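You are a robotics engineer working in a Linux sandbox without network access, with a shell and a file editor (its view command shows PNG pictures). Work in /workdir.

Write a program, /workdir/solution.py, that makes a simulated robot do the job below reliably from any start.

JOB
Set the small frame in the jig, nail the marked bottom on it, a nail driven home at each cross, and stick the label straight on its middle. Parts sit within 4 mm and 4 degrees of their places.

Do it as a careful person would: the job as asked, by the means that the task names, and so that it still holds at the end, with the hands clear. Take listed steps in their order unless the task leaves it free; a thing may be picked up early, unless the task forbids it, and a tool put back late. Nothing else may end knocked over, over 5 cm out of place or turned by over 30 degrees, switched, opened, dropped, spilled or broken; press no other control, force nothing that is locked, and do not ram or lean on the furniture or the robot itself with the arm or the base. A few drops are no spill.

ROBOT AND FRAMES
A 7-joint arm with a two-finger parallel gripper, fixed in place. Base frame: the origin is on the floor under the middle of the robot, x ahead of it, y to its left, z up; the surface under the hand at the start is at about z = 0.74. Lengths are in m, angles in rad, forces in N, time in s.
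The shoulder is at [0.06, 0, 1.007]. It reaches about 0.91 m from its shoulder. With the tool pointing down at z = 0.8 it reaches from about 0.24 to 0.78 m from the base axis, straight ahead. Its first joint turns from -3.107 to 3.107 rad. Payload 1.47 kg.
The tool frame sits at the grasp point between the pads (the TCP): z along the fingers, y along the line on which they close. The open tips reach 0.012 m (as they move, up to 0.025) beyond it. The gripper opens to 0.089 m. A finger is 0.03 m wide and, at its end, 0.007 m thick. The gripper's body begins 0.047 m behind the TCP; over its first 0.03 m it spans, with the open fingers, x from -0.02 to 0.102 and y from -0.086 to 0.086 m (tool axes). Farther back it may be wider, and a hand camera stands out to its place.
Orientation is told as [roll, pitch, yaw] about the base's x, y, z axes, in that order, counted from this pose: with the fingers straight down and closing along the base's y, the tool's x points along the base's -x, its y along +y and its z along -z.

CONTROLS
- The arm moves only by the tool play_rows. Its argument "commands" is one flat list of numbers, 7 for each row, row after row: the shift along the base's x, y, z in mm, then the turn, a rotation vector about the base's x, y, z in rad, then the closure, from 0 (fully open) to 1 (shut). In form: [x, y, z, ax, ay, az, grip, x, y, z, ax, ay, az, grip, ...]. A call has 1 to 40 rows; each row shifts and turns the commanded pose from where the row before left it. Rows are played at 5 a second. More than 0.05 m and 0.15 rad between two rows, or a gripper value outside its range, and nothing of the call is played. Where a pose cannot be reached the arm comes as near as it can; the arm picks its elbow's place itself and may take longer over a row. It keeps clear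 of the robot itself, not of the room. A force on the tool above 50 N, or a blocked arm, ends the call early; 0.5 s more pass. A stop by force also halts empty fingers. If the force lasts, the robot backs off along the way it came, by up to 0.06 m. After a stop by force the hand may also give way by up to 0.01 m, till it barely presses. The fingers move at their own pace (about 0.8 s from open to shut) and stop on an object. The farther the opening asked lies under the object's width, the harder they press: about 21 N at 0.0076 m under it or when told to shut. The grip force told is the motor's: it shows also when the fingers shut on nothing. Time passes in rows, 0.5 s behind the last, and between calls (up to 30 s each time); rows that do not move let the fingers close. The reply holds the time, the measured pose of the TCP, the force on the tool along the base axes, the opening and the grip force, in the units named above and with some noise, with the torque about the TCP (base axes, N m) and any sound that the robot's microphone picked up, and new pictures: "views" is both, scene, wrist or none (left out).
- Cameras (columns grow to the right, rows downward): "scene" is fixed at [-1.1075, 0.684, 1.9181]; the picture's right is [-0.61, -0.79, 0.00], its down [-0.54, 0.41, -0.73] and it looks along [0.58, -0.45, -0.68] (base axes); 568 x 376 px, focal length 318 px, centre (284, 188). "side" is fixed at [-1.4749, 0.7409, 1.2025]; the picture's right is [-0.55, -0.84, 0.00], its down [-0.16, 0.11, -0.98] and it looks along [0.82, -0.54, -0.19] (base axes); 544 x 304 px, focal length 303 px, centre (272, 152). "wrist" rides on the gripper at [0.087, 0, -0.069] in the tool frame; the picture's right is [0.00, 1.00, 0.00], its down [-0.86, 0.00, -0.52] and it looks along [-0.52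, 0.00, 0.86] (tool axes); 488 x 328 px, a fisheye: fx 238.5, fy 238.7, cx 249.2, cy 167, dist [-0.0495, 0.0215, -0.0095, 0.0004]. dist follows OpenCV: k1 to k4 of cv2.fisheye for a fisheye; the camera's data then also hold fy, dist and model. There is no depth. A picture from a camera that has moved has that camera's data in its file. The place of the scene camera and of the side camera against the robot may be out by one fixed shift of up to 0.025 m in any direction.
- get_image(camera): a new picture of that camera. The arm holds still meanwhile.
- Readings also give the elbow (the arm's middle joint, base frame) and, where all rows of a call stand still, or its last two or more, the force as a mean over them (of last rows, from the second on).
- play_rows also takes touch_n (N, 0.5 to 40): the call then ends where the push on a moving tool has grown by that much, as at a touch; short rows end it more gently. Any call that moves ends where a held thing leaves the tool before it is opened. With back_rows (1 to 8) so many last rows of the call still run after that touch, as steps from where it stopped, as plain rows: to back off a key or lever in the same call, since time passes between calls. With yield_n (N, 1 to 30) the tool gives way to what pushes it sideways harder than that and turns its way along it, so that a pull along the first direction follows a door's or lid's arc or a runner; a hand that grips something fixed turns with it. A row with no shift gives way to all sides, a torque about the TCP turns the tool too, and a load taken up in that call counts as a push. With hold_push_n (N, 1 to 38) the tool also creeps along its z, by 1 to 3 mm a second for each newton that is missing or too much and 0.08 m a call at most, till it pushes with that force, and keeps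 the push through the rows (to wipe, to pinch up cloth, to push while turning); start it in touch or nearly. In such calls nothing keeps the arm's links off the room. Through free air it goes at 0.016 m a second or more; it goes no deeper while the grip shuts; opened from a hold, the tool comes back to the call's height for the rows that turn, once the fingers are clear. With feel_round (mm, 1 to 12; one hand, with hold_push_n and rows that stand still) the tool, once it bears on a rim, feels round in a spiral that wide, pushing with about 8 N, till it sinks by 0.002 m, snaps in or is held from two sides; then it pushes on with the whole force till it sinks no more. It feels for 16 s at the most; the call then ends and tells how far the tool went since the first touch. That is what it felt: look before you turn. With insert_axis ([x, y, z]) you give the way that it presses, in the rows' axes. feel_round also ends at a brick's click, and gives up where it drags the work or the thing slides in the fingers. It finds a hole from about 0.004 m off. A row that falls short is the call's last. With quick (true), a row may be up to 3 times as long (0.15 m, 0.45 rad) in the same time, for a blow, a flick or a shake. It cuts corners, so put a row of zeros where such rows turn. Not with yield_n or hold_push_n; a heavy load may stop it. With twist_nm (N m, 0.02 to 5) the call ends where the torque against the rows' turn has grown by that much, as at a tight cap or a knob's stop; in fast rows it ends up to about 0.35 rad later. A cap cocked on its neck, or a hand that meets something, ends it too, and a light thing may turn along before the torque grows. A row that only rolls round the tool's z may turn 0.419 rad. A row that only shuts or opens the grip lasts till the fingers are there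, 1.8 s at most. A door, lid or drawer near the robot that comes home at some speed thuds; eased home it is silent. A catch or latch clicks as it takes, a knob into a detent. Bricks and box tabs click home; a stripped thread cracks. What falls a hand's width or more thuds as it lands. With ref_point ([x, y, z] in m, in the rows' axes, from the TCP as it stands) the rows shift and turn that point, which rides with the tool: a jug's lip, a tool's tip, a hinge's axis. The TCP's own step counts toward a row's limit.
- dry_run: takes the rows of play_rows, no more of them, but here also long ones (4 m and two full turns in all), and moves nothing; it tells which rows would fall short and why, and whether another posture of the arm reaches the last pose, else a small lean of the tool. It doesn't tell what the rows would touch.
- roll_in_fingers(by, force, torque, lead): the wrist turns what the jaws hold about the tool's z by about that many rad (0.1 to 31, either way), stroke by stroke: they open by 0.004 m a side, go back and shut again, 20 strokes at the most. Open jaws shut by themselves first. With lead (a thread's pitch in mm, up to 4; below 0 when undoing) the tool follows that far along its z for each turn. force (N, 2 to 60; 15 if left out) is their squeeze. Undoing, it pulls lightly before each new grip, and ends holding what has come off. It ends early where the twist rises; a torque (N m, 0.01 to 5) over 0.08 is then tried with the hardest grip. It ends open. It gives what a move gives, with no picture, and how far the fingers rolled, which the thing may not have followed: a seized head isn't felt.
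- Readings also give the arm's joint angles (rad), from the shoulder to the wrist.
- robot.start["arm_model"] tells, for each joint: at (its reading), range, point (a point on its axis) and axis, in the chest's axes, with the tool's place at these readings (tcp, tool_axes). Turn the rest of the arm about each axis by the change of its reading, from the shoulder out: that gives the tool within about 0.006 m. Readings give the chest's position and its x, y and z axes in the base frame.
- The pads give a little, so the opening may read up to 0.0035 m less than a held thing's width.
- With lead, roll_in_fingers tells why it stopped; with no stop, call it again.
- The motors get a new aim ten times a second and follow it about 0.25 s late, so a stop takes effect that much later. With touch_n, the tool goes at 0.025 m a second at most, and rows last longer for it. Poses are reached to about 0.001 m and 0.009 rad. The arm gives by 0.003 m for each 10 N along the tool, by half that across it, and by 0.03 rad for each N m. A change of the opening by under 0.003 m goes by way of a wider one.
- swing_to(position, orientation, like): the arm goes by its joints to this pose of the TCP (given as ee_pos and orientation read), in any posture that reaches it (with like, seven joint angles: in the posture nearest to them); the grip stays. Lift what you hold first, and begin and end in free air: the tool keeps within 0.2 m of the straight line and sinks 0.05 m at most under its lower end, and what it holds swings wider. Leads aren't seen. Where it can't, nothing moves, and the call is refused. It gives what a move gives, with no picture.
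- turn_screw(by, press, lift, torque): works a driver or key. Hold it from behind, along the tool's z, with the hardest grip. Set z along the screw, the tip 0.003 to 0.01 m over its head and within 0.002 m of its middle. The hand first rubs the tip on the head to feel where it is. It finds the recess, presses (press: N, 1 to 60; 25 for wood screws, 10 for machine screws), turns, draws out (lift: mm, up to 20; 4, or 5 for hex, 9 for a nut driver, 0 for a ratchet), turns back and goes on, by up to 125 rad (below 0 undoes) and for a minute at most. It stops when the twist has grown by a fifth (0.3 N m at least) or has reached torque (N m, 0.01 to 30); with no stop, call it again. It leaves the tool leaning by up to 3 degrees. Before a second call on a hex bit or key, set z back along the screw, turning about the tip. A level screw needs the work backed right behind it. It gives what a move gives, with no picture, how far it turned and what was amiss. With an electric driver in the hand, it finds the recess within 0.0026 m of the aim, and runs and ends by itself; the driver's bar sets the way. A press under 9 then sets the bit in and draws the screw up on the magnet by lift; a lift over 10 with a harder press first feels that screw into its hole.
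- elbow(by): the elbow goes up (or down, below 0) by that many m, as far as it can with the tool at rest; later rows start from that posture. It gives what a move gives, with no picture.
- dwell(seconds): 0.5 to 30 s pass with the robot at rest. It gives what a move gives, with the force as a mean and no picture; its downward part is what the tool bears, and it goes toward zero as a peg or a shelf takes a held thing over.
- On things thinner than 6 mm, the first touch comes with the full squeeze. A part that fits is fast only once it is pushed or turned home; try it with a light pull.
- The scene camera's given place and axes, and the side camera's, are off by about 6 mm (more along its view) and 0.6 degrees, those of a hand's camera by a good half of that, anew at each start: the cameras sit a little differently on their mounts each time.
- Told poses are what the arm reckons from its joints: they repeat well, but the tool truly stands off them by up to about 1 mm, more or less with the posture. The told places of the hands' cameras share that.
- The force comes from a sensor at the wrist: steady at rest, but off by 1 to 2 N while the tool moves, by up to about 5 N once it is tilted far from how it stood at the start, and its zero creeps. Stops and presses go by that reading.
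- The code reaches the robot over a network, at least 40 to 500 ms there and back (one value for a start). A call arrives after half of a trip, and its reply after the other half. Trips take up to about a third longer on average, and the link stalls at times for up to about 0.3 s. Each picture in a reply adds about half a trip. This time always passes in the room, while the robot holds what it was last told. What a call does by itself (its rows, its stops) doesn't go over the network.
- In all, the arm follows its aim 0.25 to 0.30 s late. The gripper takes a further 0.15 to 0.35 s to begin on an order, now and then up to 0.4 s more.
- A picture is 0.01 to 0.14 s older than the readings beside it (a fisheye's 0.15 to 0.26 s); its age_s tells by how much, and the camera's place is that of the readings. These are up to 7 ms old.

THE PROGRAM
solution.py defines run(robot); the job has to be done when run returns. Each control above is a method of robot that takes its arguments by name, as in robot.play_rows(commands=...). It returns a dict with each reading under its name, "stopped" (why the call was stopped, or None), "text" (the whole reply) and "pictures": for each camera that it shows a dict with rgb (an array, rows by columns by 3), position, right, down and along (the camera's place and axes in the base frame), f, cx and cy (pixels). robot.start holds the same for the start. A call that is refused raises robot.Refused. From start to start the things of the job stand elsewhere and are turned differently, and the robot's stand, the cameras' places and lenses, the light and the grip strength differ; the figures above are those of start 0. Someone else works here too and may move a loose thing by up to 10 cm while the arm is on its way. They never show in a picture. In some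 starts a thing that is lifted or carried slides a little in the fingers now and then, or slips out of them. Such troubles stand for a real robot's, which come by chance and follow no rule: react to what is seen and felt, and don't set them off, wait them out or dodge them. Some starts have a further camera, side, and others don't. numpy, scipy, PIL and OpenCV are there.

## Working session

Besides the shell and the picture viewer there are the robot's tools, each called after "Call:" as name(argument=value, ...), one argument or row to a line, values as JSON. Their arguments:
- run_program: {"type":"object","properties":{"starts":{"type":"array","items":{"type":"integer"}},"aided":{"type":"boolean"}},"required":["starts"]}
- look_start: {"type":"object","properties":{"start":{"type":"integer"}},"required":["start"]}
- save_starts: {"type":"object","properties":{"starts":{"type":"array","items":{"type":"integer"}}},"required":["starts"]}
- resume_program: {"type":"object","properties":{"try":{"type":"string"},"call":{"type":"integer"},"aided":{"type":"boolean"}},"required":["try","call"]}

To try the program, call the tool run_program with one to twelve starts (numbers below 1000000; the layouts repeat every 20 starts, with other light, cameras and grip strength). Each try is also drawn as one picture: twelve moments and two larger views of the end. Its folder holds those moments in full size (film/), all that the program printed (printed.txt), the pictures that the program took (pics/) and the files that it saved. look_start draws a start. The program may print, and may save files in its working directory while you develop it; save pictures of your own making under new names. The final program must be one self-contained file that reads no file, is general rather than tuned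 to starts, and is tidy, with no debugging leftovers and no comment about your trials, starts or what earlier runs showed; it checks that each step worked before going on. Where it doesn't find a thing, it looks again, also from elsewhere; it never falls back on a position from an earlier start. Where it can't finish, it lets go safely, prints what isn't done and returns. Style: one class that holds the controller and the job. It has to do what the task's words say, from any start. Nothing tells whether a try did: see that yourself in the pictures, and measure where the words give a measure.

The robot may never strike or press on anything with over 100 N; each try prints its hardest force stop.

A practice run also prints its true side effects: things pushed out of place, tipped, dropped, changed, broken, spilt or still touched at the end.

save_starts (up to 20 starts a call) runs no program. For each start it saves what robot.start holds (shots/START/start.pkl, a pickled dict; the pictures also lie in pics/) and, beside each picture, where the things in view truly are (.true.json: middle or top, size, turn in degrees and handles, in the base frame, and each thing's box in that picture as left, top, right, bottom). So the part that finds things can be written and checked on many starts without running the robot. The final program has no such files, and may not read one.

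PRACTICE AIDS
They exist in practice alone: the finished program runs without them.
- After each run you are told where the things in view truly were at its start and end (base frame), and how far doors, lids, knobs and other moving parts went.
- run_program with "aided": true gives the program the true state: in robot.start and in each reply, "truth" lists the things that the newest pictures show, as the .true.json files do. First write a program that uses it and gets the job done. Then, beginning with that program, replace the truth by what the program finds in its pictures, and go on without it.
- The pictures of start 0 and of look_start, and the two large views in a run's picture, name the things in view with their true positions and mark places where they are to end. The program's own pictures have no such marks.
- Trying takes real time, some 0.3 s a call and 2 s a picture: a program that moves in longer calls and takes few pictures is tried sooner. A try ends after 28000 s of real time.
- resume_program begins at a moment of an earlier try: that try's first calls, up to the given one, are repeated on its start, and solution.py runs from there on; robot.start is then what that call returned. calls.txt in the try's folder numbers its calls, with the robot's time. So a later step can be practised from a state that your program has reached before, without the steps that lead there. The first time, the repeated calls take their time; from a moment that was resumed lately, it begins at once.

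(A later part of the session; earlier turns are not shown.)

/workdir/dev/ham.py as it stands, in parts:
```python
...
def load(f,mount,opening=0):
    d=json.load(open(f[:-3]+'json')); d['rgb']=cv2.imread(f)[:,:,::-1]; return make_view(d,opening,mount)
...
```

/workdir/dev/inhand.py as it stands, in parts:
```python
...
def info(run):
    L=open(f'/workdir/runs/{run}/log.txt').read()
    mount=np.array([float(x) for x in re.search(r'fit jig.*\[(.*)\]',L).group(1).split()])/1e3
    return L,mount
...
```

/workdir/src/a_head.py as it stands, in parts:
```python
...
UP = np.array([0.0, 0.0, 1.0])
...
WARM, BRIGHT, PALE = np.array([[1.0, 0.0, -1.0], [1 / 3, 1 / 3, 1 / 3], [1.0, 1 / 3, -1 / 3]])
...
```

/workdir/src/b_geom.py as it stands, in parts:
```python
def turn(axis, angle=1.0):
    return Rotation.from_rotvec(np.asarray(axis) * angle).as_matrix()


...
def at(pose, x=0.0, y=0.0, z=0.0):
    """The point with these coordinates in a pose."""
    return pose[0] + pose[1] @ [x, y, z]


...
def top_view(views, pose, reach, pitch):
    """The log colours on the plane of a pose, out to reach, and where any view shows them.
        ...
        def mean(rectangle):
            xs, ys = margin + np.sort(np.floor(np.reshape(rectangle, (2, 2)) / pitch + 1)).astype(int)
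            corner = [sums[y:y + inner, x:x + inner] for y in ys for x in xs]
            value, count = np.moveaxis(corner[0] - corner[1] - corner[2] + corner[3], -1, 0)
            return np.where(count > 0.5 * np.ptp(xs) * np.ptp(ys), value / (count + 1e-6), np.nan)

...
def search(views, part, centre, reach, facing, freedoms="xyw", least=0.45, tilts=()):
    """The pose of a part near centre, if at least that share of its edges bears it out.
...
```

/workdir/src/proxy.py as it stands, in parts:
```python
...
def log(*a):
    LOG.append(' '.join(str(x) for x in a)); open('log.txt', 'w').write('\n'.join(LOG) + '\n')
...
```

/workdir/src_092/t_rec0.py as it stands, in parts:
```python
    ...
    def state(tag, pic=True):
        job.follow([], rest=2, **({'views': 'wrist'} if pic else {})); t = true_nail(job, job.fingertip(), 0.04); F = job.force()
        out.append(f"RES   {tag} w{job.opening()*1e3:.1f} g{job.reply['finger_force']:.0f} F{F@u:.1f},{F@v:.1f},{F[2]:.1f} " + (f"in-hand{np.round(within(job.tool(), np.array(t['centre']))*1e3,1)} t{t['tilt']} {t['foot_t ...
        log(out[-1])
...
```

Call:
run_program(
  starts=[1018,1019,1020,1021,1022,1023,1024,1025,1026,1027,1028,1029],
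  aided=true,
)

```text
start 1018: the program ran to its end; ended at 841 s after 382 calls; force stops 0; side effects: none; picture: runs/096_start1018/film.png
truly, at the start (base frame, m): small frame middle [0.068, 0.608, 0.763], turned -53.0 degrees; marked bottom middle [0.225, 0.677, 0.788], turned -45.0 degrees; paper label middle [0.688, 0.277, 0.816], turned -30.0 degrees; peen hammer middle [0.506, 0.099, 0.788], turned -45.0 degrees; leaflet middle [0.559, 0.664, 0.873], turned -31.0 degrees
truly, at the end (base frame, m): small frame middle [0.395, 0.424, 0.775], turned -45.0 degrees; marked bottom middle [0.394, 0.424, 0.801], turned -45.0 degrees; wire nail middle [0.398, 0.528, 0.803], turned -36.0 degrees; wire nail middle [0.564, 0.246, 0.774], turned -45.0 degrees; wire nail middle [0.594, 0.216, 0.774], turned -45.0 degrees; paper label middle [0.688, 0.277, 0.816], turned -30.0 degrees; peen hammer middle [0.506, 0.099, 0.788], turned -45.0 degrees; leaflet middle [0.559, 0.664, 0.873], turned -31.0 degrees; label feeder middle [0.715, 0.323, 0.777], turned -30.0 degrees

start 1019: the program ran to its end; ended at 821 s after 333 calls; force stops 0; side effects: none; picture: runs/096_start1019/film.png
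truly, at the start (base frame, m): small frame middle [0.026, 0.537, 0.763], turned -51.0 degrees; marked bottom middle [0.154, 0.677, 0.788], turned -45.0 degrees; paper label middle [0.607, 0.336, 0.816], turned -66.0 degrees; peen hammer middle [0.436, 0.099, 0.788], turned -45.0 degrees; label feeder middle [0.656, 0.357, 0.777], turned -66.0 degrees
truly, at the end (base frame, m): small frame middle [0.324, 0.424, 0.775], turned -45.0 degrees; marked bottom middle [0.323, 0.424, 0.801], turned -45.0 degrees; wire nail middle [0.435, 0.247, 0.774], turned -45.0 degrees; wire nail middle [0.465, 0.217, 0.774], turned -45.0 degrees; wire nail middle [0.495, 0.188, 0.774], turned -45.0 degrees; wire nail middle [0.453, 0.329, 0.741], turned -44.0 degrees; wire nail middle [0.493, 0.246, 0.774], turned -45.0 degrees; wire nail middle [0.523, 0.216, 0.774], turned -45.0 degrees; paper label middle [0.607, 0.336, 0.816], turned -66.0 degrees; peen hammer middle [0.436, 0.099, 0.788], turned -45.0 degrees; label feeder middle [0.656, 0.357, 0.777], turned -66.0 degrees; leaflet middle [0.431, 0.692, 0.873], turned -46.0 degrees

start 1020: the program ran to its end; ended at 820 s after 365 calls; force stops 0; side effects: nj bottom is still touched; picture: runs/096_start1020/film.png
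truly, at the start (base frame, m): small frame middle [0.034, 0.636, 0.763], turned -62.0 degrees; marked bottom middle [0.154, 0.748, 0.788], turned -45.0 degrees; paper label middle [0.655, 0.373, 0.816], turned -27.0 degrees; peen hammer middle [0.436, 0.17, 0.788], turned -45.0 degrees
truly, at the end (base frame, m): small frame middle [0.324, 0.494, 0.775], turned -45.0 degrees; marked bottom middle [0.324, 0.494, 0.801], turned -46.0 degrees; wire nail middle [0.435, 0.318, 0.774], turned -45.0 degrees; wire nail middle [0.465, 0.288, 0.774], turned -45.0 degrees; wire nail middle [0.495, 0.258, 0.774], turned -45.0 degrees; wire nail middle [0.366, 0.385, 0.786], turned -52.0 degrees; wire nail middle [0.493, 0.316, 0.774], turned -45.0 degrees; wire nail middle [0.523, 0.287, 0.774], turned -45.0 degrees; paper label middle [0.655, 0.373, 0.816], turned -27.0 degrees; peen hammer middle [0.436, 0.17, 0.788], turned -45.0 degrees; label feeder middle [0.679, 0.42, 0.777], turned -27.0 degrees; leaflet middle [0.48, 0.782, 0.873], turned -48.0 degrees

start 1021: the program ran to its end; ended at 836 s after 380 calls; force stops 0; side effects: none; picture: runs/096_start1021/film.png
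truly, at the start (base frame, m): small frame middle [0.13, 0.555, 0.763], turned 138.0 degrees; marked bottom middle [0.26, 0.713, 0.788], turned -45.0 degrees; paper label middle [0.773, 0.341, 0.816], turned -23.0 degrees; peen hammer middle [0.542, 0.134, 0.788], turned -45.0 degrees; label feeder middle [0.793, 0.39, 0.777], turned -23.0 degrees
truly, at the end (base frame, m): small frame middle [0.43, 0.46, 0.775], turned 135.0 degrees; marked bottom middle [0.431, 0.458, 0.801], turned -45.0 degrees; wire nail middle [0.601, 0.223, 0.774], turned -45.0 degrees; wire nail middle [0.599, 0.281, 0.774], turned -45.0 degrees; wire nail middle [0.629, 0.251, 0.774], turned -45.0 degrees; peen hammer middle [0.542, 0.134, 0.788], turned -45.0 degrees; leaflet middle [0.522, 0.746, 0.873], turned -53.0 degrees; label feeder middle [0.793, 0.39, 0.777], turned -23.0 degrees

start 1022: the program ran to its end; ended at 840 s after 380 calls; force stops 0; side effects: none; picture: runs/096_start1022/film.png
truly, at the start (base frame, m): small frame middle [0.076, 0.488, 0.763], turned 152.0 degrees; marked bottom middle [0.19, 0.642, 0.788], turned -45.0 degrees; paper label middle [0.666, 0.262, 0.816], turned -32.0 degrees; peen hammer middle [0.471, 0.063, 0.788], turned -45.0 degrees
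truly, at the end (base frame, m): small frame middle [0.36, 0.388, 0.775], turned 135.0 degrees; marked bottom middle [0.355, 0.382, 0.801], turned -45.0 degrees; wire nail middle [0.53, 0.152, 0.774], turned -45.0 degrees; wire nail middle [0.414, 0.349, 0.805], turned 1.0 degrees; wire nail middle [0.529, 0.21, 0.774], turned -45.0 degrees; wire nail middle [0.558, 0.181, 0.774], turned -45.0 degrees; paper label middle [0.666, 0.262, 0.816], turned -32.0 degrees; peen hammer middle [0.471, 0.063, 0.788], turned -45.0 degrees; leaflet middle [0.528, 0.607, 0.873], turned -52.0 degrees; label feeder middle [0.694, 0.307, 0.777], turned -32.0 degrees

start 1023: the program ran to its end; ended at 821 s after 343 calls; force stops 0; side effects: none; picture: runs/096_start1023/film.png
truly, at the start (base frame, m): small frame middle [0.139, 0.549, 0.763], turned 133.0 degrees; marked bottom middle [0.26, 0.642, 0.788], turned -45.0 degrees; paper label middle [0.736, 0.224, 0.816], turned -37.0 degrees; peen hammer middle [0.542, 0.063, 0.788], turned -45.0 degrees
truly, at the end (base frame, m): small frame middle [0.43, 0.389, 0.775], turned 135.0 degrees; marked bottom middle [0.432, 0.387, 0.801], turned -45.0 degrees; paper label middle [0.736, 0.224, 0.816], turned -37.0 degrees; leaflet middle [0.558, 0.621, 0.873], turned -47.0 degrees; peen hammer middle [0.542, 0.063, 0.788], turned -45.0 degrees; label feeder middle [0.768, 0.266, 0.777], turned -37.0 degrees

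start 1024: the program ran to its end; ended at 821 s after 367 calls; force stops 0; side effects: none; picture: runs/096_start1024/film.png
truly, at the start (base frame, m): small frame middle [0.164, 0.59, 0.763], turned -37.0 degrees; marked bottom middle [0.296, 0.677, 0.788], turned -45.0 degrees; paper label middle [0.731, 0.302, 0.816], turned -61.0 degrees; peen hammer middle [0.577, 0.099, 0.788], turned -45.0 degrees
truly, at the end (base frame, m): small frame middle [0.465, 0.424, 0.775], turned -45.0 degrees; marked bottom middle [0.462, 0.419, 0.801], turned -45.0 degrees; wire nail middle [0.636, 0.188, 0.774], turned -45.0 degrees; wire nail middle [0.635, 0.246, 0.774], turned -45.0 degrees; wire nail middle [0.664, 0.216, 0.774], turned -45.0 degrees; paper label middle [0.731, 0.302, 0.816], turned -61.0 degrees; peen hammer middle [0.577, 0.099, 0.788], turned -45.0 degrees; leaflet middle [0.65, 0.673, 0.873], turned -51.0 degrees; label feeder middle [0.778, 0.327, 0.777], turned -61.0 degrees

start 1025: the program ran to its end; ended at 821 s after 396 calls; force stops 0; side effects: nj bottom is still touched; picture: runs/096_start1025/film.png
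truly, at the start (base frame, m): small frame middle [0.042, 0.583, 0.763], turned 126.0 degrees; marked bottom middle [0.19, 0.713, 0.788], turned -45.0 degrees; paper label middle [0.673, 0.287, 0.816], turned -31.0 degrees; peen hammer middle [0.471, 0.134, 0.788], turned -45.0 degrees
truly, at the end (base frame, m): small frame middle [0.36, 0.459, 0.775], turned 135.0 degrees; marked bottom middle [0.36, 0.458, 0.801], turned -45.0 degrees; wire nail middle [0.34, 0.553, 0.813], turned -148.0 degrees; paper label middle [0.673, 0.287, 0.816], turned -31.0 degrees; leaflet middle [0.568, 0.667, 0.873], turned -46.0 degrees; peen hammer middle [0.471, 0.134, 0.788], turned -45.0 degrees; label feeder middle [0.7, 0.332, 0.777], turned -31.0 degrees

start 1026: the program ran to its end; ended at 821 s after 405 calls; force stops 0; side effects: nj bottom is still touched; picture: runs/096_start1026/film.png
truly, at the start (base frame, m): small frame middle [0.12, 0.494, 0.763], turned -46.0 degrees; marked bottom middle [0.225, 0.607, 0.788], turned -45.0 degrees; paper label middle [0.693, 0.254, 0.816], turned -40.0 degrees; peen hammer middle [0.506, 0.028, 0.788], turned -45.0 degrees; label feeder middle [0.727, 0.294, 0.777], turned -40.0 degrees; leaflet middle [0.558, 0.565, 0.873], turned -44.0 degrees
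truly, at the end (base frame, m): small frame middle [0.396, 0.352, 0.775], turned -45.0 degrees; marked bottom middle [0.394, 0.351, 0.801], turned -46.0 degrees; wire nail middle [0.506, 0.176, 0.774], turned -45.0 degrees; wire nail middle [0.536, 0.147, 0.774], turned -45.0 degrees; wire nail middle [0.565, 0.117, 0.774], turned -45.0 degrees; wire nail middle [0.374, 0.448, 0.812], turned 91.0 degrees; wire nail middle [0.387, 0.29, 0.805], turned 162.0 degrees; wire nail middle [0.594, 0.145, 0.774], turned -45.0 degrees; paper label middle [0.693, 0.254, 0.816], turned -40.0 degrees; peen hammer middle [0.506, 0.028, 0.788], turned -45.0 degrees; label feeder middle [0.727, 0.294, 0.777], turned -40.0 degrees; leaflet middle [0.558, 0.565, 0.873], turned -44.0 degrees

start 1027: the program ran to its end; ended at 821 s after 440 calls; force stops 0; side effects: none; picture: runs/096_start1027/film.png
truly, at the start (base frame, m): small frame middle [0.088, 0.655, 0.763], turned 138.0 degrees; marked bottom middle [0.26, 0.713, 0.788], turned -45.0 degrees; paper label middle [0.698, 0.315, 0.816], turned -78.0 degrees
truly, at the end (base frame, m): small frame middle [0.431, 0.459, 0.775], turned 135.0 degrees; marked bottom middle [0.43, 0.46, 0.801], turned -45.0 degrees; wire nail middle [0.408, 0.557, 0.811], turned -57.0 degrees; wire nail middle [0.433, 0.414, 0.805], turned 12.0 degrees; paper label middle [0.698, 0.315, 0.816], turned -78.0 degrees; peen hammer middle [0.542, 0.134, 0.788], turned -45.0 degrees; label feeder middle [0.749, 0.326, 0.777], turned -78.0 degrees; leaflet middle [0.583, 0.72, 0.873], turned -57.0 degrees

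start 1028: the program ran to its end; ended at 821 s after 382 calls; force stops 0; side effects: none; picture: runs/096_start1028/film.png
truly, at the start (base frame, m): small frame middle [0.408, 0.472, 0.763], turned -72.0 degrees; marked bottom middle [0.588, 0.42, 0.788], turned -90.0 degrees; paper label middle [0.6, -0.155, 0.816], turned -101.0 degrees
truly, at the end (base frame, m): small frame middle [0.529, 0.12, 0.775], turned -90.0 degrees; marked bottom middle [0.527, 0.119, 0.801], turned -90.0 degrees; wire nail middle [0.523, -0.083, 0.774], turned -92.0 degrees; wire nail middle [0.523, -0.125, 0.774], turned -90.0 degrees; wire nail middle [0.523, -0.167, 0.774], turned -90.0 degrees; paper label middle [0.6, -0.155, 0.816], turned -101.0 degrees; peen hammer middle [0.378, -0.188, 0.788], turned -90.0 degrees; leaflet middle [0.806, 0.239, 0.873], turned -86.0 degrees; label feeder middle [0.652, -0.165, 0.777], turned -101.0 degrees

start 1029: the program ran to its end; ended at 848 s after 377 calls; force stops 0; side effects: none; picture: runs/096_start1029/film.png
truly, at the start (base frame, m): small frame middle [0.357, 0.413, 0.763], turned 80.0 degrees; marked bottom middle [0.538, 0.37, 0.788], turned -90.0 degrees; paper label middle [0.542, -0.237, 0.816], turned -76.0 degrees; leaflet middle [0.753, 0.108, 0.873], turned -95.0 degrees
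truly, at the end (base frame, m): small frame middle [0.479, 0.071, 0.775], turned 90.0 degrees; marked bottom middle [0.476, 0.071, 0.801], turned -91.0 degrees; wire nail middle [0.474, -0.133, 0.774], turned -90.0 degrees; wire nail middle [0.473, -0.175, 0.774], turned -90.0 degrees; wire nail middle [0.473, -0.217, 0.774], turned -90.0 degrees; paper label middle [0.542, -0.237, 0.816], turned -76.0 degrees; peen hammer middle [0.328, -0.238, 0.788], turned -90.0 degrees; leaflet middle [0.753, 0.108, 0.873], turned -95.0 degrees; label feeder middle [0.593, -0.224, 0.777], turned -76.0 degrees
```

```bash
cd /workdir; cat > dev/drops.py <<'E'
import glob,re,sys
for f in sorted(glob.glob(f'/workdir/runs/{sys.argv[1]}_*/log.txt')):
    print('==',f.split('/')[-2]); last={}
    for l in open(f):
        if 'look_over_work' in l and 'get_image' in l:
            for m in re.finditer(r'nail\(([-\d.]+),([-\d.]+),([-\d.]+)\) y([-\d]+) t(\d+)',l):
                if int(m[5])>25: last[(round(float(m[1])/4),round(float(m[2])/4))]=f"({float(m[1]):.0f},{float(m[2]):.0f},{float(m[3]):.0f})y{int(m[4])%360}"+(f"t{m[5]}" if abs(int(m[5])-88)>3 else '')
        elif 'RES   strays' in l:
            c=[f"({float(a):.0f},{float(b):.0f},{float(z):.0f})y{float(y)%360:.0f}" for a,b,z,y in re.findall(r'\(([-\d.]+),([-\d.]+),([-\d.]+)\) y([-\d.]+)',l)]
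            print('\n  T',*last.values(),'S',len(c),*c[:2],end=' '); last={}
        elif l.startswith('RES DROP'): print('\n DROP',end='')
        elif re.match('RES (lift|regrip|start_n)',l): w=l.split(); print(w[1][:3],w[6],end=' ')
        elif 'TROUBLE' in l and 'TimeUp' not in l: print(l)
    print()
E
python3 dev/drops.py 096 | grep -v '^$' | cut -c1-150
```

```text
== 096_start1018
 DROP
  T (-72,67,805)y8t93 S 14 (-16,61,805)y177 (29,62,805)y354 lif None 
  T (-72,67,804)y8t92 S 11 (-44,60,805)y174 (-20,60,805)y186 lif None 
  T (-72,70,804)y8t94 S 13 (-18,60,805)y186 (-52,60,805)y186 lif None 
  T (-72,71,804)y7t94 S 17 (-44,60,805)y177 (-25,61,805)y186 lif None 
  T (-72,72,803)y8 S 11 (-14,60,805)y177 (-44,60,805)y354 lif None 
  T (-72,76,803)y9 S 12 (105,7,805)y84 (105,-17,805)y264 lif None 
  T (-72,76,803)y9 S 11 (105,38,805)y84 (105,26,805)y276 lif None 
  T (-72,76,803)y9 S 15 (-104,42,805)y273 (104,23,805)y276 lif None 
  T (-72,76,803)y9 S 10 (105,5,805)y84 (104,23,805)y279 lif None 
  T (-72,76,803)y9 S 5 (-104,41,805)y273 (105,6,805)y84 
== 096_start1019
 DROP
  T S 7 (-23,-92,753)y357 (368,40,741)y357 lif None 
  T S 3 (303,40,741)y186 (291,10,741)y174 lif None 
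  T S 7 (-124,-94,753)y174 (-19,-94,753)y6 lif None 
  T S 11 (-104,36,804)y267 (-104,29,804)y273 lif None 
  T (157,25,741)y1 S 15 (-104,38,804)y264 (-105,-17,804)y84 lif None 
  T S 12 (107,32,802)y90 (-7,-94,753)y171 lif None 
  T S 16 (104,-13,804)y84 (104,11,804)y264 lif None 
  T (157,25,741)y1 S 15 (104,-12,804)y87 (104,26,804)y276 lif None 
== 096_start1020
 DROP
  T S 13 (-104,-4,805)y264 (107,-29,802)y87 lif None 
  T S 12 (-42,63,802)y354 (107,-27,802)y87 lif None 
  T S 15 (-64,61,805)y183 (-47,62,805)y186 lif None 
  T S 16 (-63,60,805)y183 (-75,61,805)y3 lif None 
  T S 12 (-104,-17,805)y84 (66,60,805)y354 lif None 
  T S 13 (-104,-16,805)y84 (-104,4,805)y84 lif None 
  T S 14 (-103,-16,805)y84 (-104,7,805)y264 lif ok reg None 
  T S 11 (-104,-16,805)y84 (-104,6,805)y84 
== 096_start1021
 DROP
  T S 15 (-103,21,804)y90 (-104,-8,804)y78 lif None 
  T S 8 (105,5,804)y84 (-104,-18,804)y84 lif None 
  T S 8 (-104,-8,804)y276 (-104,34,804)y84 lif None 
  T S 13 (-64,61,804)y186 (-82,61,804)y354 lif None 
  T S 13 (-68,61,804)y354 (-26,61,804)y186 lif None 
  T S 9 (-64,61,804)y183 (-24,61,804)y6 lif None 
  T S 11 (107,46,802)y84 (-8,-83,752)y354 lif None 
  T S 16 (-103,22,804)y87 (-103,39,804)y273 lif None 
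  T S 16 (-103,-46,804)y273 (106,-11,804)y90 lif None 
  T S 8 (-103,40,804)y273 (-104,24,804)y84 
== 096_start1022
 DROP
  T (60,18,805)y44 S 13 (61,17,804)y318 (-66,63,803)y177 lif ok reg None 
  T (63,18,805)y46 S 8 (64,17,804)y318 (-69,62,803)y180 lif None 
  T (63,18,805)y47 S 10 (-87,60,804)y357 (-30,60,804)y6 lif None 
  T (64,17,805)y48 S 6 (-26,60,804)y186 (-54,60,804)y6 lif None 
  T (64,18,805)y47 S 15 (-80,60,804)y357 (-42,61,804)y177 lif None 
  T (63,18,805)y48 S 9 (-18,60,804)y357 (-0,60,804)y186 lif None 
  T (64,14,805)y48 S 5 (87,-84,753)y354 (-17,-85,753)y9 lif None 
  T (64,15,805)y48 S 5 (-16,-85,753)y9 (3,-84,753)y348 lif None 
  T (64,16,805)y48 S 7 (67,60,804)y354 (-19,59,804)y354 lif None 
  T (63,12,805)y47 S 12 (-20,59,804)y351 (6,58,804)y165 lif None 
  T (66,12,805)y46 S 9 (-104,-13,804)y273 (-104,28,804)y87 
== 096_start1023
 DROP
  T (202,-18,771)y355 S 11 (107,1,802)y93 (-129,5,752)y87 lif None 
  T (202,-18,771)y355 S 10 (-103,39,804)y273 (-104,23,804)y84 lif None 
  T (202,-18,771)y355 S 11 (-103,39,804)y273 (-104,23,804)y84 lif None 
  T (202,-18,771)y355 S 10 (-103,41,804)y273 (-103,22,804)y84 lif None 
  T (202,-18,771)y355 S 10 (-41,61,804)y357 (-49,60,804)y6 lif None 
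  T (202,-18,771)y355 S 11 (49,60,804)y183 (-94,60,804)y6 lif None 
  T (202,-18,771)y355 S 8 (84,60,804)y177 (25,60,804)y174 lif None 
  T (202,-18,771)y355 S 10 (25,60,804)y354 (67,60,804)y354 
== 096_start1024
 DROP
  T S 7 (-72,59,804)y0 (-38,60,804)y357 lif None 
  T S 12 (-27,60,804)y186 (-65,60,804)y354 lif None 
  T S 10 (-15,60,804)y354 (-69,59,804)y354 lif None 
  T S 9 (-21,59,804)y189 (-40,59,804)y354 lif None 
  T S 8 (-26,60,804)y189 (-2,60,804)y174 lif None 
  T S 9 (-16,59,804)y351 (-0,59,804)y171 lif None 
  T S 10 (-16,59,804)y351 (-26,59,804)y192 lif None 
  T S 9 (-42,59,804)y351 (-18,59,804)y351 lif ok reg None 
  T S 9 (-17,59,804)y351 (-40,58,804)y351 
== 096_start1025
 DROP
  T (39,43,805)y332 S 13 (39,44,804)y60 (-89,60,804)y357 lif ok reg ok sta True 
 DROP
  T (190,0,771)y347 S 12 (-104,-8,804)y276 (105,-2,804)y276 lif None 
  T (190,0,771)y347 S 11 (106,-2,804)y96 (-104,1,804)y264 lif None 
  T (190,0,771)y347 S 14 (106,3,804)y84 (-104,-8,804)y276 lif None 
  T (190,0,771)y347 S 10 (95,61,804)y354 (190,2,773)y81 lif None 
  T (190,0,771)y347 S 10 (-104,-19,804)y84 (70,60,804)y186 lif None 
  T (190,0,771)y347 S 10 (20,60,804)y183 (67,60,804)y6 lif None 
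  T (190,0,771)y347 S 16 (94,60,804)y183 (78,61,804)y354 
== 096_start1026
 DROP
  T (-49,34,805)y340 S 18 (-48,34,804)y249 (-103,-10,804)y93 lif ok reg ok sta True 
 DROP
  T (43,-48,805)y36 S 8 (90,60,804)y186 (68,60,804)y186 lif None 
  T (39,-51,805)y189 S 8 (-17,60,804)y354 (4,60,804)y186 lif None 
  T (38,-53,805)y205 S 8 (-25,59,804)y189 (-43,59,804)y351 lif None 
  T (39,-52,805)y206 S 9 (-14,59,804)y351 (2,59,804)y189 lif None 
  T (39,-50,805)y207 S 7 (-18,60,804)y186 (-50,60,804)y186 lif None 
  T (37,-49,805)y207 S 9 (67,60,804)y354 (87,60,804)y186 lif None 
  T (37,-49,805)y207 S 8 (89,60,804)y186 (65,59,804)y354 
== 096_start1027
 DROP
  T (10,21,805)y348 S 12 (10,21,805)y258 (-104,-2,805)y87 lif ok reg ok sta True 
 DROP
  T (34,-29,805)y57 S 9 (105,0,805)y273 (105,-18,805)y84 lif None 
  T (34,-29,805)y57 S 18 (-105,-21,805)y84 (-105,2,805)y264 lif None 
  T (34,-29,805)y57 S 15 (-105,-22,805)y84 (-105,39,805)y273 lif None 
  T (34,-29,805)y57 S 13 (-105,-22,805)y84 (105,-15,805)y84 lif None 
  T (34,-29,805)y57 S 16 (105,-17,805)y84 (105,-0,805)y276 lif None 
  T (34,-29,805)y57 S 13 (105,-5,805)y84 (105,-22,805)y96 lif None 
  T (34,-29,805)y57 S 17 (-105,-22,805)y84 (-105,33,805)y87 lif None 
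== 096_start1028
 DROP
  T S 12 (-12,61,804)y177 (-61,60,804)y186 lif None 
  T S 11 (-20,61,804)y6 (-54,61,804)y6 lif None 
  T S 12 (-90,61,804)y3 (45,61,804)y186 lif None 
  T S 12 (-103,-18,804)y84 (-104,9,804)y264 lif None 
  T S 13 (-103,-18,804)y84 (-104,5,804)y84 lif None 
  T S 13 (-103,-17,804)y84 (-104,22,804)y84 lif None 
  T S 11 (-103,-18,804)y87 (-104,16,804)y276 lif None 
  T S 13 (-103,-18,804)y84 (-103,-3,804)y264 lif None 
  T S 9 (-14,60,804)y354 (-34,60,804)y354 lif None 
  T S 8 (-25,60,804)y6 (-11,60,804)y174 
== 096_start1029
 DROP
  T S 12 (-81,-54,804)y0 (79,62,802)y180 lif None 
  T S 8 (-104,36,804)y270 (-27,58,804)y12 lif None 
  T S 9 (-103,37,804)y273 (-104,-11,804)y276 lif None 
  T S 6 (-103,36,804)y273 (-104,18,804)y84 lif None 
  T S 5 (-103,38,804)y273 (-103,-11,804)y96 lif None 
  T S 7 (34,60,804)y174 (73,61,804)y354 lif None 
  T S 6 (-12,60,804)y174 (25,60,804)y174 lif None 
  T S 9 (-26,60,804)y6 (17,60,804)y186 
```

```bash
cd /workdir; cat > dev/stray.py <<'E'
exec(open('/workdir/dev/inhand.py').read().split("if __name__=='__main__':\n  for run")[0])
def looks(run):
    L,mount=info(run); s=pickle.load(open(f'/workdir/runs/{run}/state.pkl','rb')) if False else None
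    lines=L.split('\n'); gi=[l for l in lines if 'get_image' in l or re.match('RES (start_nail|lift_by|regrip|peel_l|lay_l|press_l)',l)]
    fs=sorted([f for f in glob.glob(f'/workdir/runs/{run}/pics/*_wrist.png') if not f.endswith('000_wrist.png')]); assert abs(len(fs)-len(gi))<=1,(len(fs),len(gi))
    sel=[(f,l) for f,l in zip(fs,gi) if 'look_over_work' in l]
    return mount,[sel[i:i+3] for i in range(0,len(sel)-2,3)],L
if __name__=='__main__':
    rows=[]
    for s in (1019,1020,1021,1024,1028,1029):
        run=f'096_start{s}'; mount,sets,L=looks(run); print(run,re.search('RES DROP.*',L)[0])
        row=[]
        for (f0,_),(f1,_) in zip(sets[0],sets[1]):
            a,b=(load(f,mount) for f in (f0,f1)); k=np.ones((3,3))
            d=np.maximum(b.image-cv2.dilate(a.image,k),cv2.erode(a.image,k)-b.image).clip(0).mean(2)*b.free
            im=cv2.imread(f1); im[d>0.08]=(0,0,255); row.append(im[:290,20:470])
        rows.append(np.hstack(row))
    cv2.imwrite('/workdir/dev/o.png',np.vstack(rows))
E
python3 dev/stray.py
```

```text
096_start1019 RES DROP 0.16 137
096_start1020 RES DROP 0.0 155
096_start1021 RES DROP 0.09 137
096_start1024 RES DROP 0.0 139
096_start1028 RES DROP 0.0 138
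096_start1029 RES DROP 0.0 184
```

View /workdir/dev/o.png

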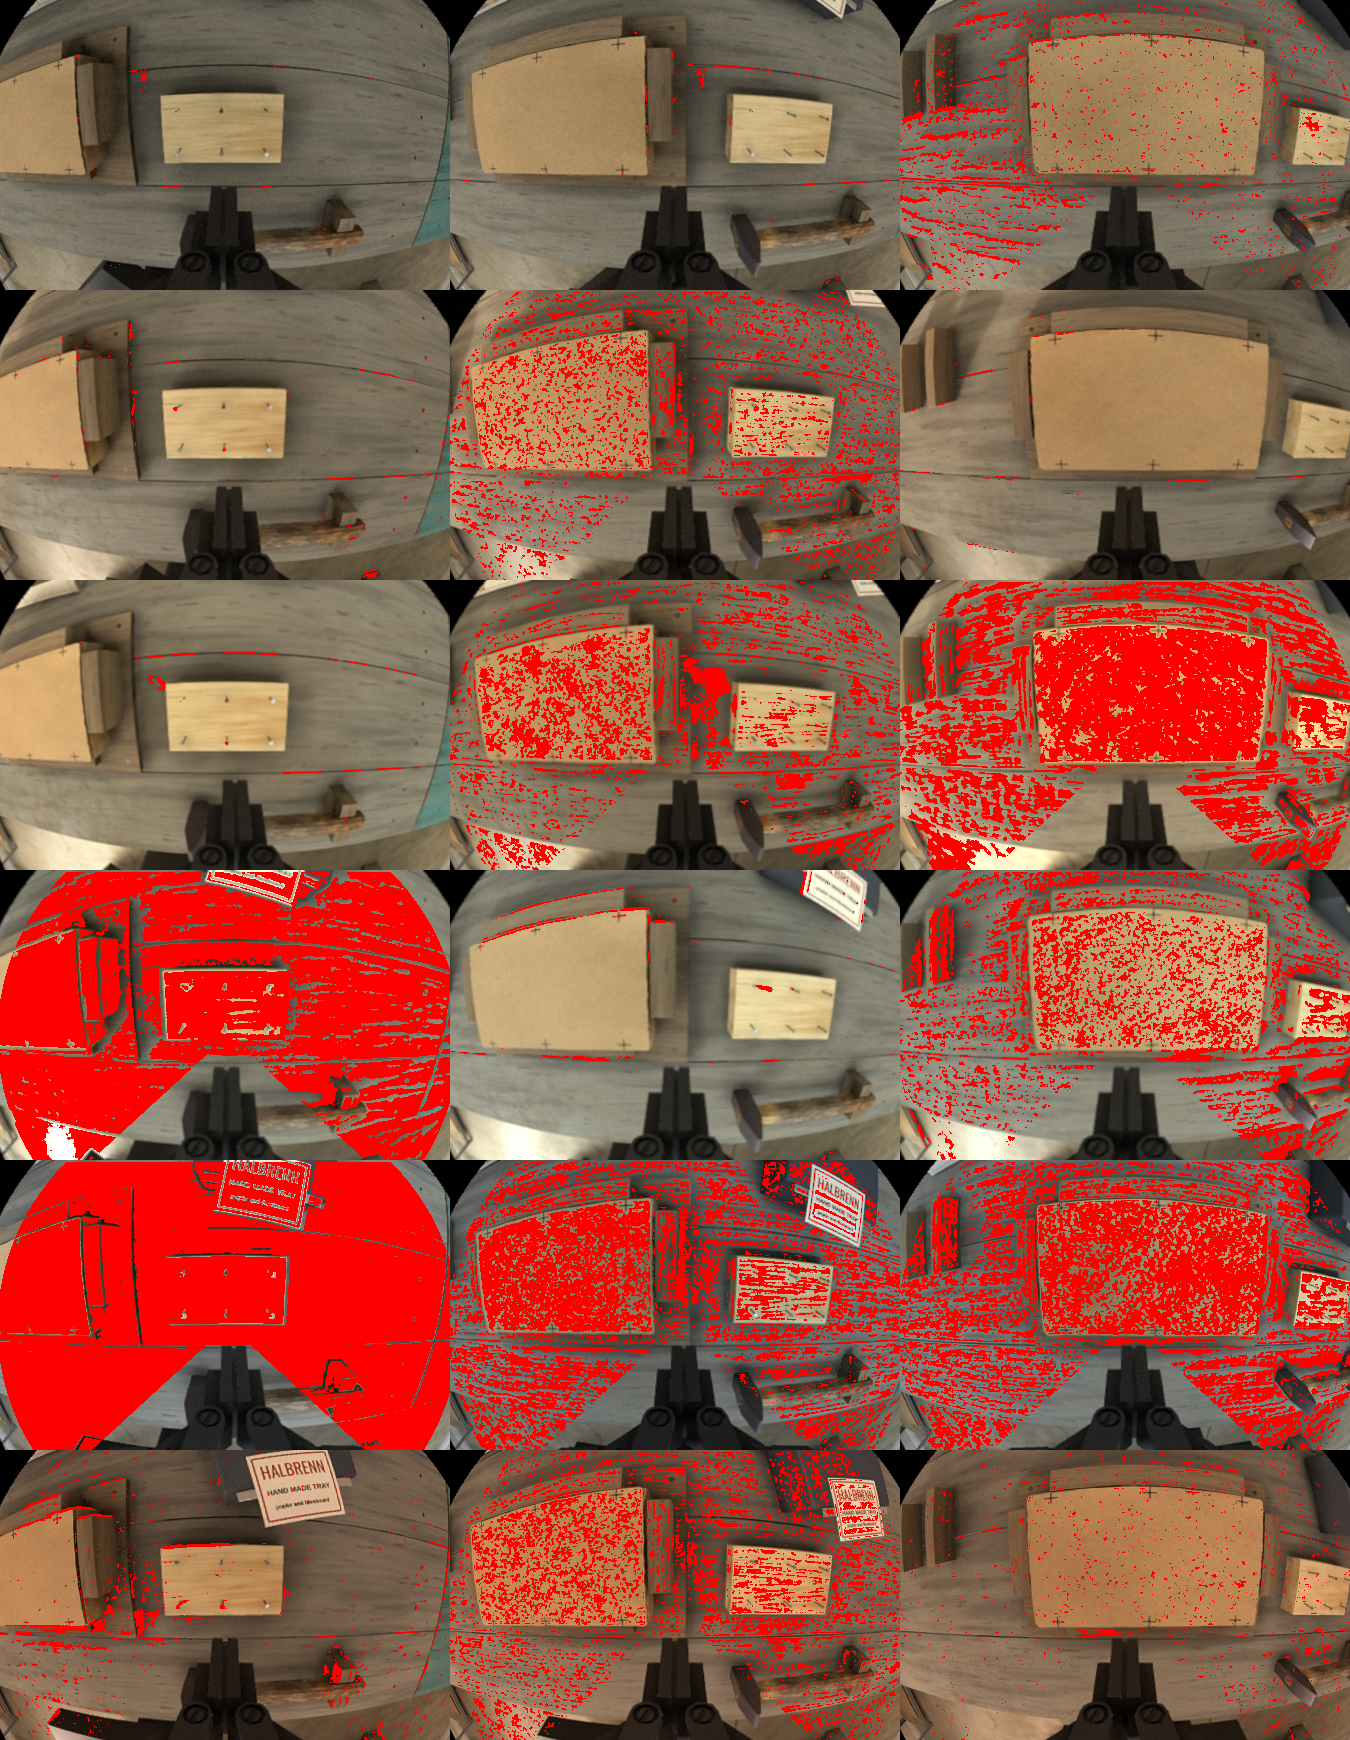

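```bash
cd /workdir; cat > dev/stray2.py <<'E'
exec(open('/workdir/dev/stray.py').read().split("if __name__=='__main__':\n    rows")[0])
def jig_of(L):
    m=re.search(r'fit jig \((.*)\) y([-\d.]+).*\[',L); return (np.array(eval(m.group(1)))/1e3,turn(UP,np.radians(float(m.group(2)))))
def change(a,b,pose,reach,k=5):
    A,B=(top_view([v],pose,reach,0.0005)[0] for v in (a,b))
    off=cv2.GaussianBlur(B-A,(0,0),16); B=B-off; K=np.ones((k,k))
    return A,B,np.maximum(B-cv2.dilate(A,K),cv2.erode(A,K)-B).clip(0).mean(2), (B-A).mean(2)
if __name__=='__main__':
    rows=[]
    for s,p,k in ((1019,(157,25,741),0),(1019,(157,25,741),1),(1021,(175,8,741),0),(1021,(175,8,741),1),(1023,(202,-18,771),0),(1018,(-72,67,805),2),(1022,(60,18,805),2)):
        run=f'096_start{s}'; mount,sets,L=looks(run); J=jig_of(L); pose=(at(J,p[0]/1e3,p[1]/1e3,p[2]/1e3-0.752),J[1])
        a,b=(load(sets[i][k][0],mount) for i in (0,1)); A,B,d,raw=change(a,b,pose,0.03)
        ims=[(np.exp(X)-12)[...,::-1]*1.3 for X in (A,B)]+[np.dstack([x]*3) for x in (128+raw*600,d*1500,change(a,b,pose,0.03,3)[2]*1500)]
        rows.append(np.hstack([cv2.resize(np.clip(x,0,255).astype(np.uint8),None,fx=1.6,fy=1.6) for x in ims]))
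    cv2.imwrite('/workdir/dev/o.png',np.vstack(rows))
E
python3 dev/stray2.py
```

```text
(no output)
```

View /workdir/dev/o.png

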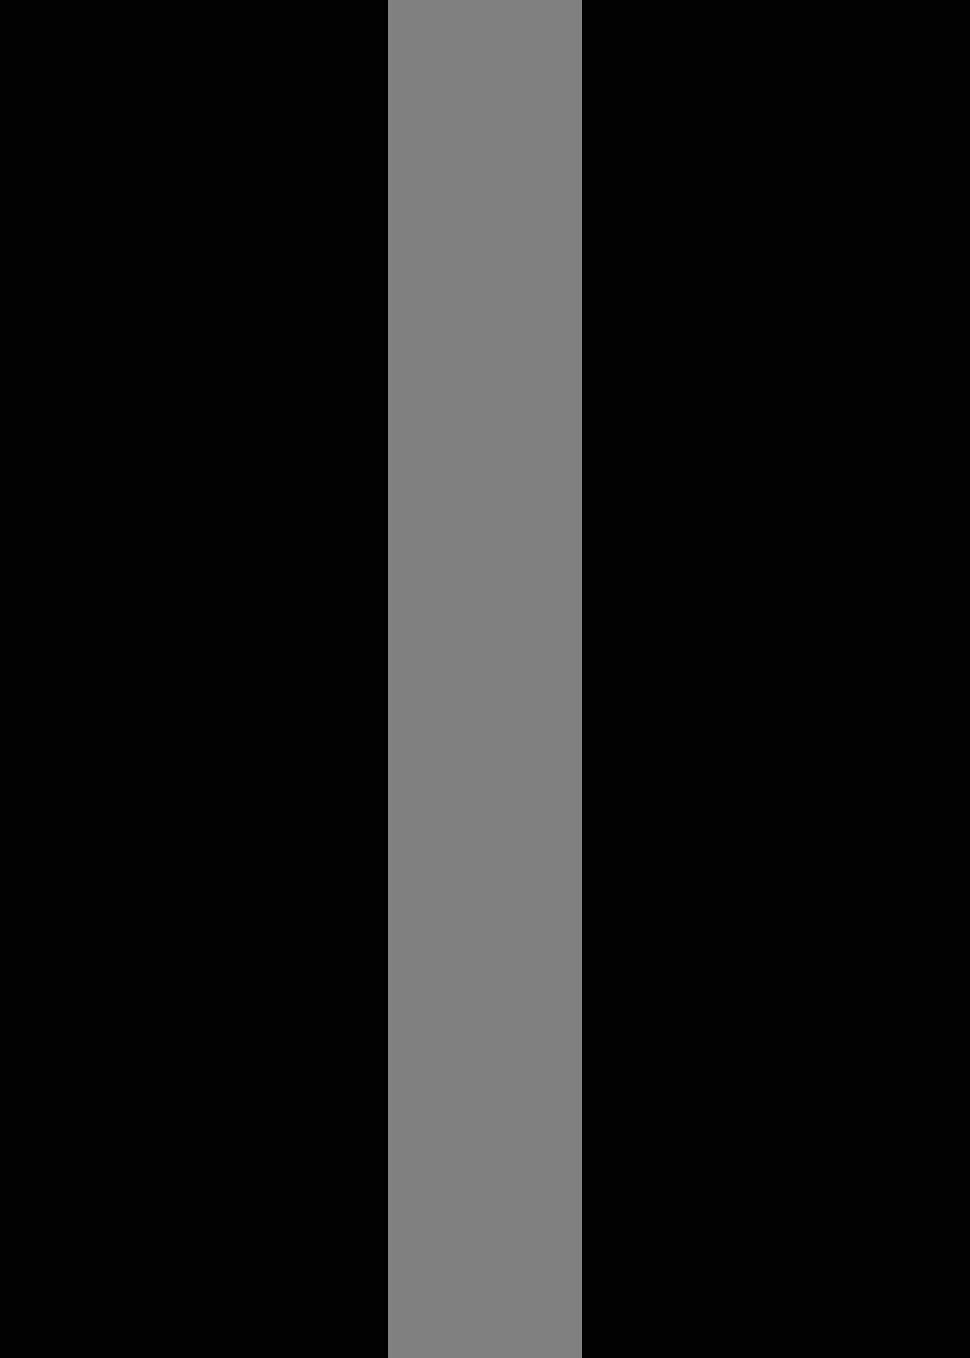

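```bash
cd /workdir; sed -i "s/J=jig_of(L)/J=pickle.load(open(f'\/workdir\/runs\/{run}\/state.pkl','rb'))['jig']/" dev/stray2.py; python3 dev/stray2.py
```

```text
(no output)
```

View /workdir/dev/o.png

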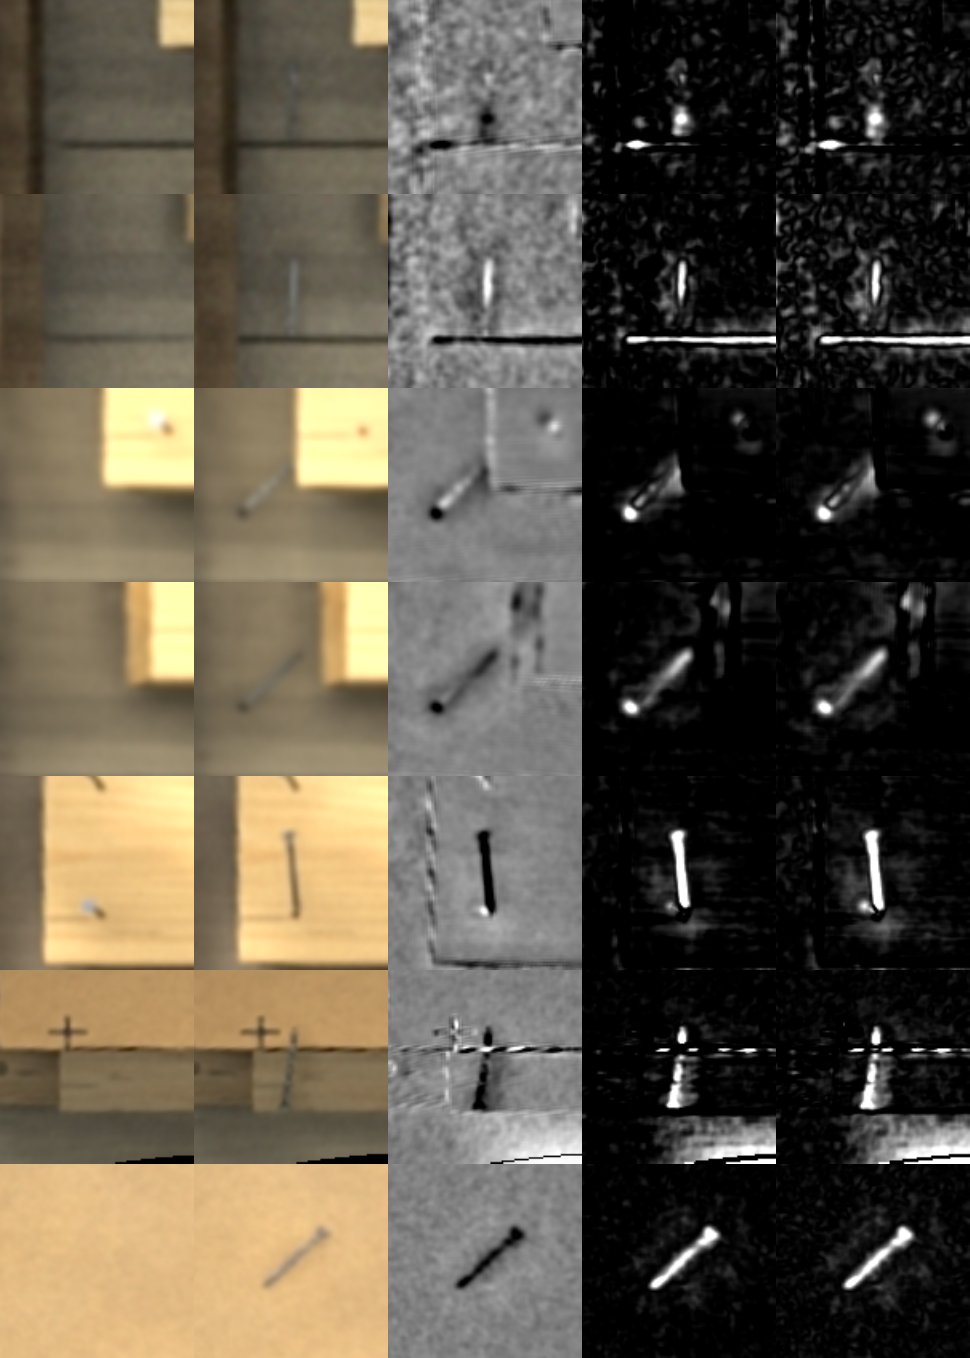

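```bash
cd /workdir; nproc; cat > dev/stray3.py <<'E'
exec(open('/workdir/dev/stray2.py').read().split("if __name__=='__main__':\n    rows")[0])
rows=[]
for s,p,k in ((1019,(157,25,741),0),(1019,(157,25,741),1),(1021,(175,8,741),0),(1021,(175,8,741),1),(1023,(202,-18,771),0),(1018,(-72,67,805),2),(1029,(175,-50,741),0)):
    run=f'096_start{s}'; mount,sets,L=looks(run); J=pickle.load(open(f'/workdir/runs/{run}/state.pkl','rb'))['jig']; pose=(at(J,p[0]/1e3,p[1]/1e3,p[2]/1e3-0.752),J[1])
    a,b=(load(sets[i][k][0],mount) for i in (0,1)); A,B=(top_view([v],pose,0.03,0.0005)[0] for v in (a,b))
    ca,cb=(cv2.GaussianBlur((X@-WARM).astype(np.float32),(0,0),1.5) for X in (A,B)); d=cb-ca; off=cv2.GaussianBlur(d,(0,0),12)
    t=(cb-off-cv2.dilate(ca,np.ones((5,5)))).clip(0); g=np.hypot(*np.gradient(ca))
    ims=[(np.exp(B)-12)[...,::-1]*1.3]+[np.dstack([x]*3) for x in (128+(cb-np.median(cb))*1000,128+(d-off)*1500,t*3000,(d-off-2*cv2.dilate(g,np.ones((3,3)))).clip(0)*3000)]
    rows.append(np.hstack([cv2.resize(np.clip(x,0,255).astype(np.uint8),None,fx=1.5,fy=1.5) for x in ims]))
cv2.imwrite('/workdir/dev/o.png',np.vstack(rows))
E
python3 dev/stray3.py
```

```text
2
```

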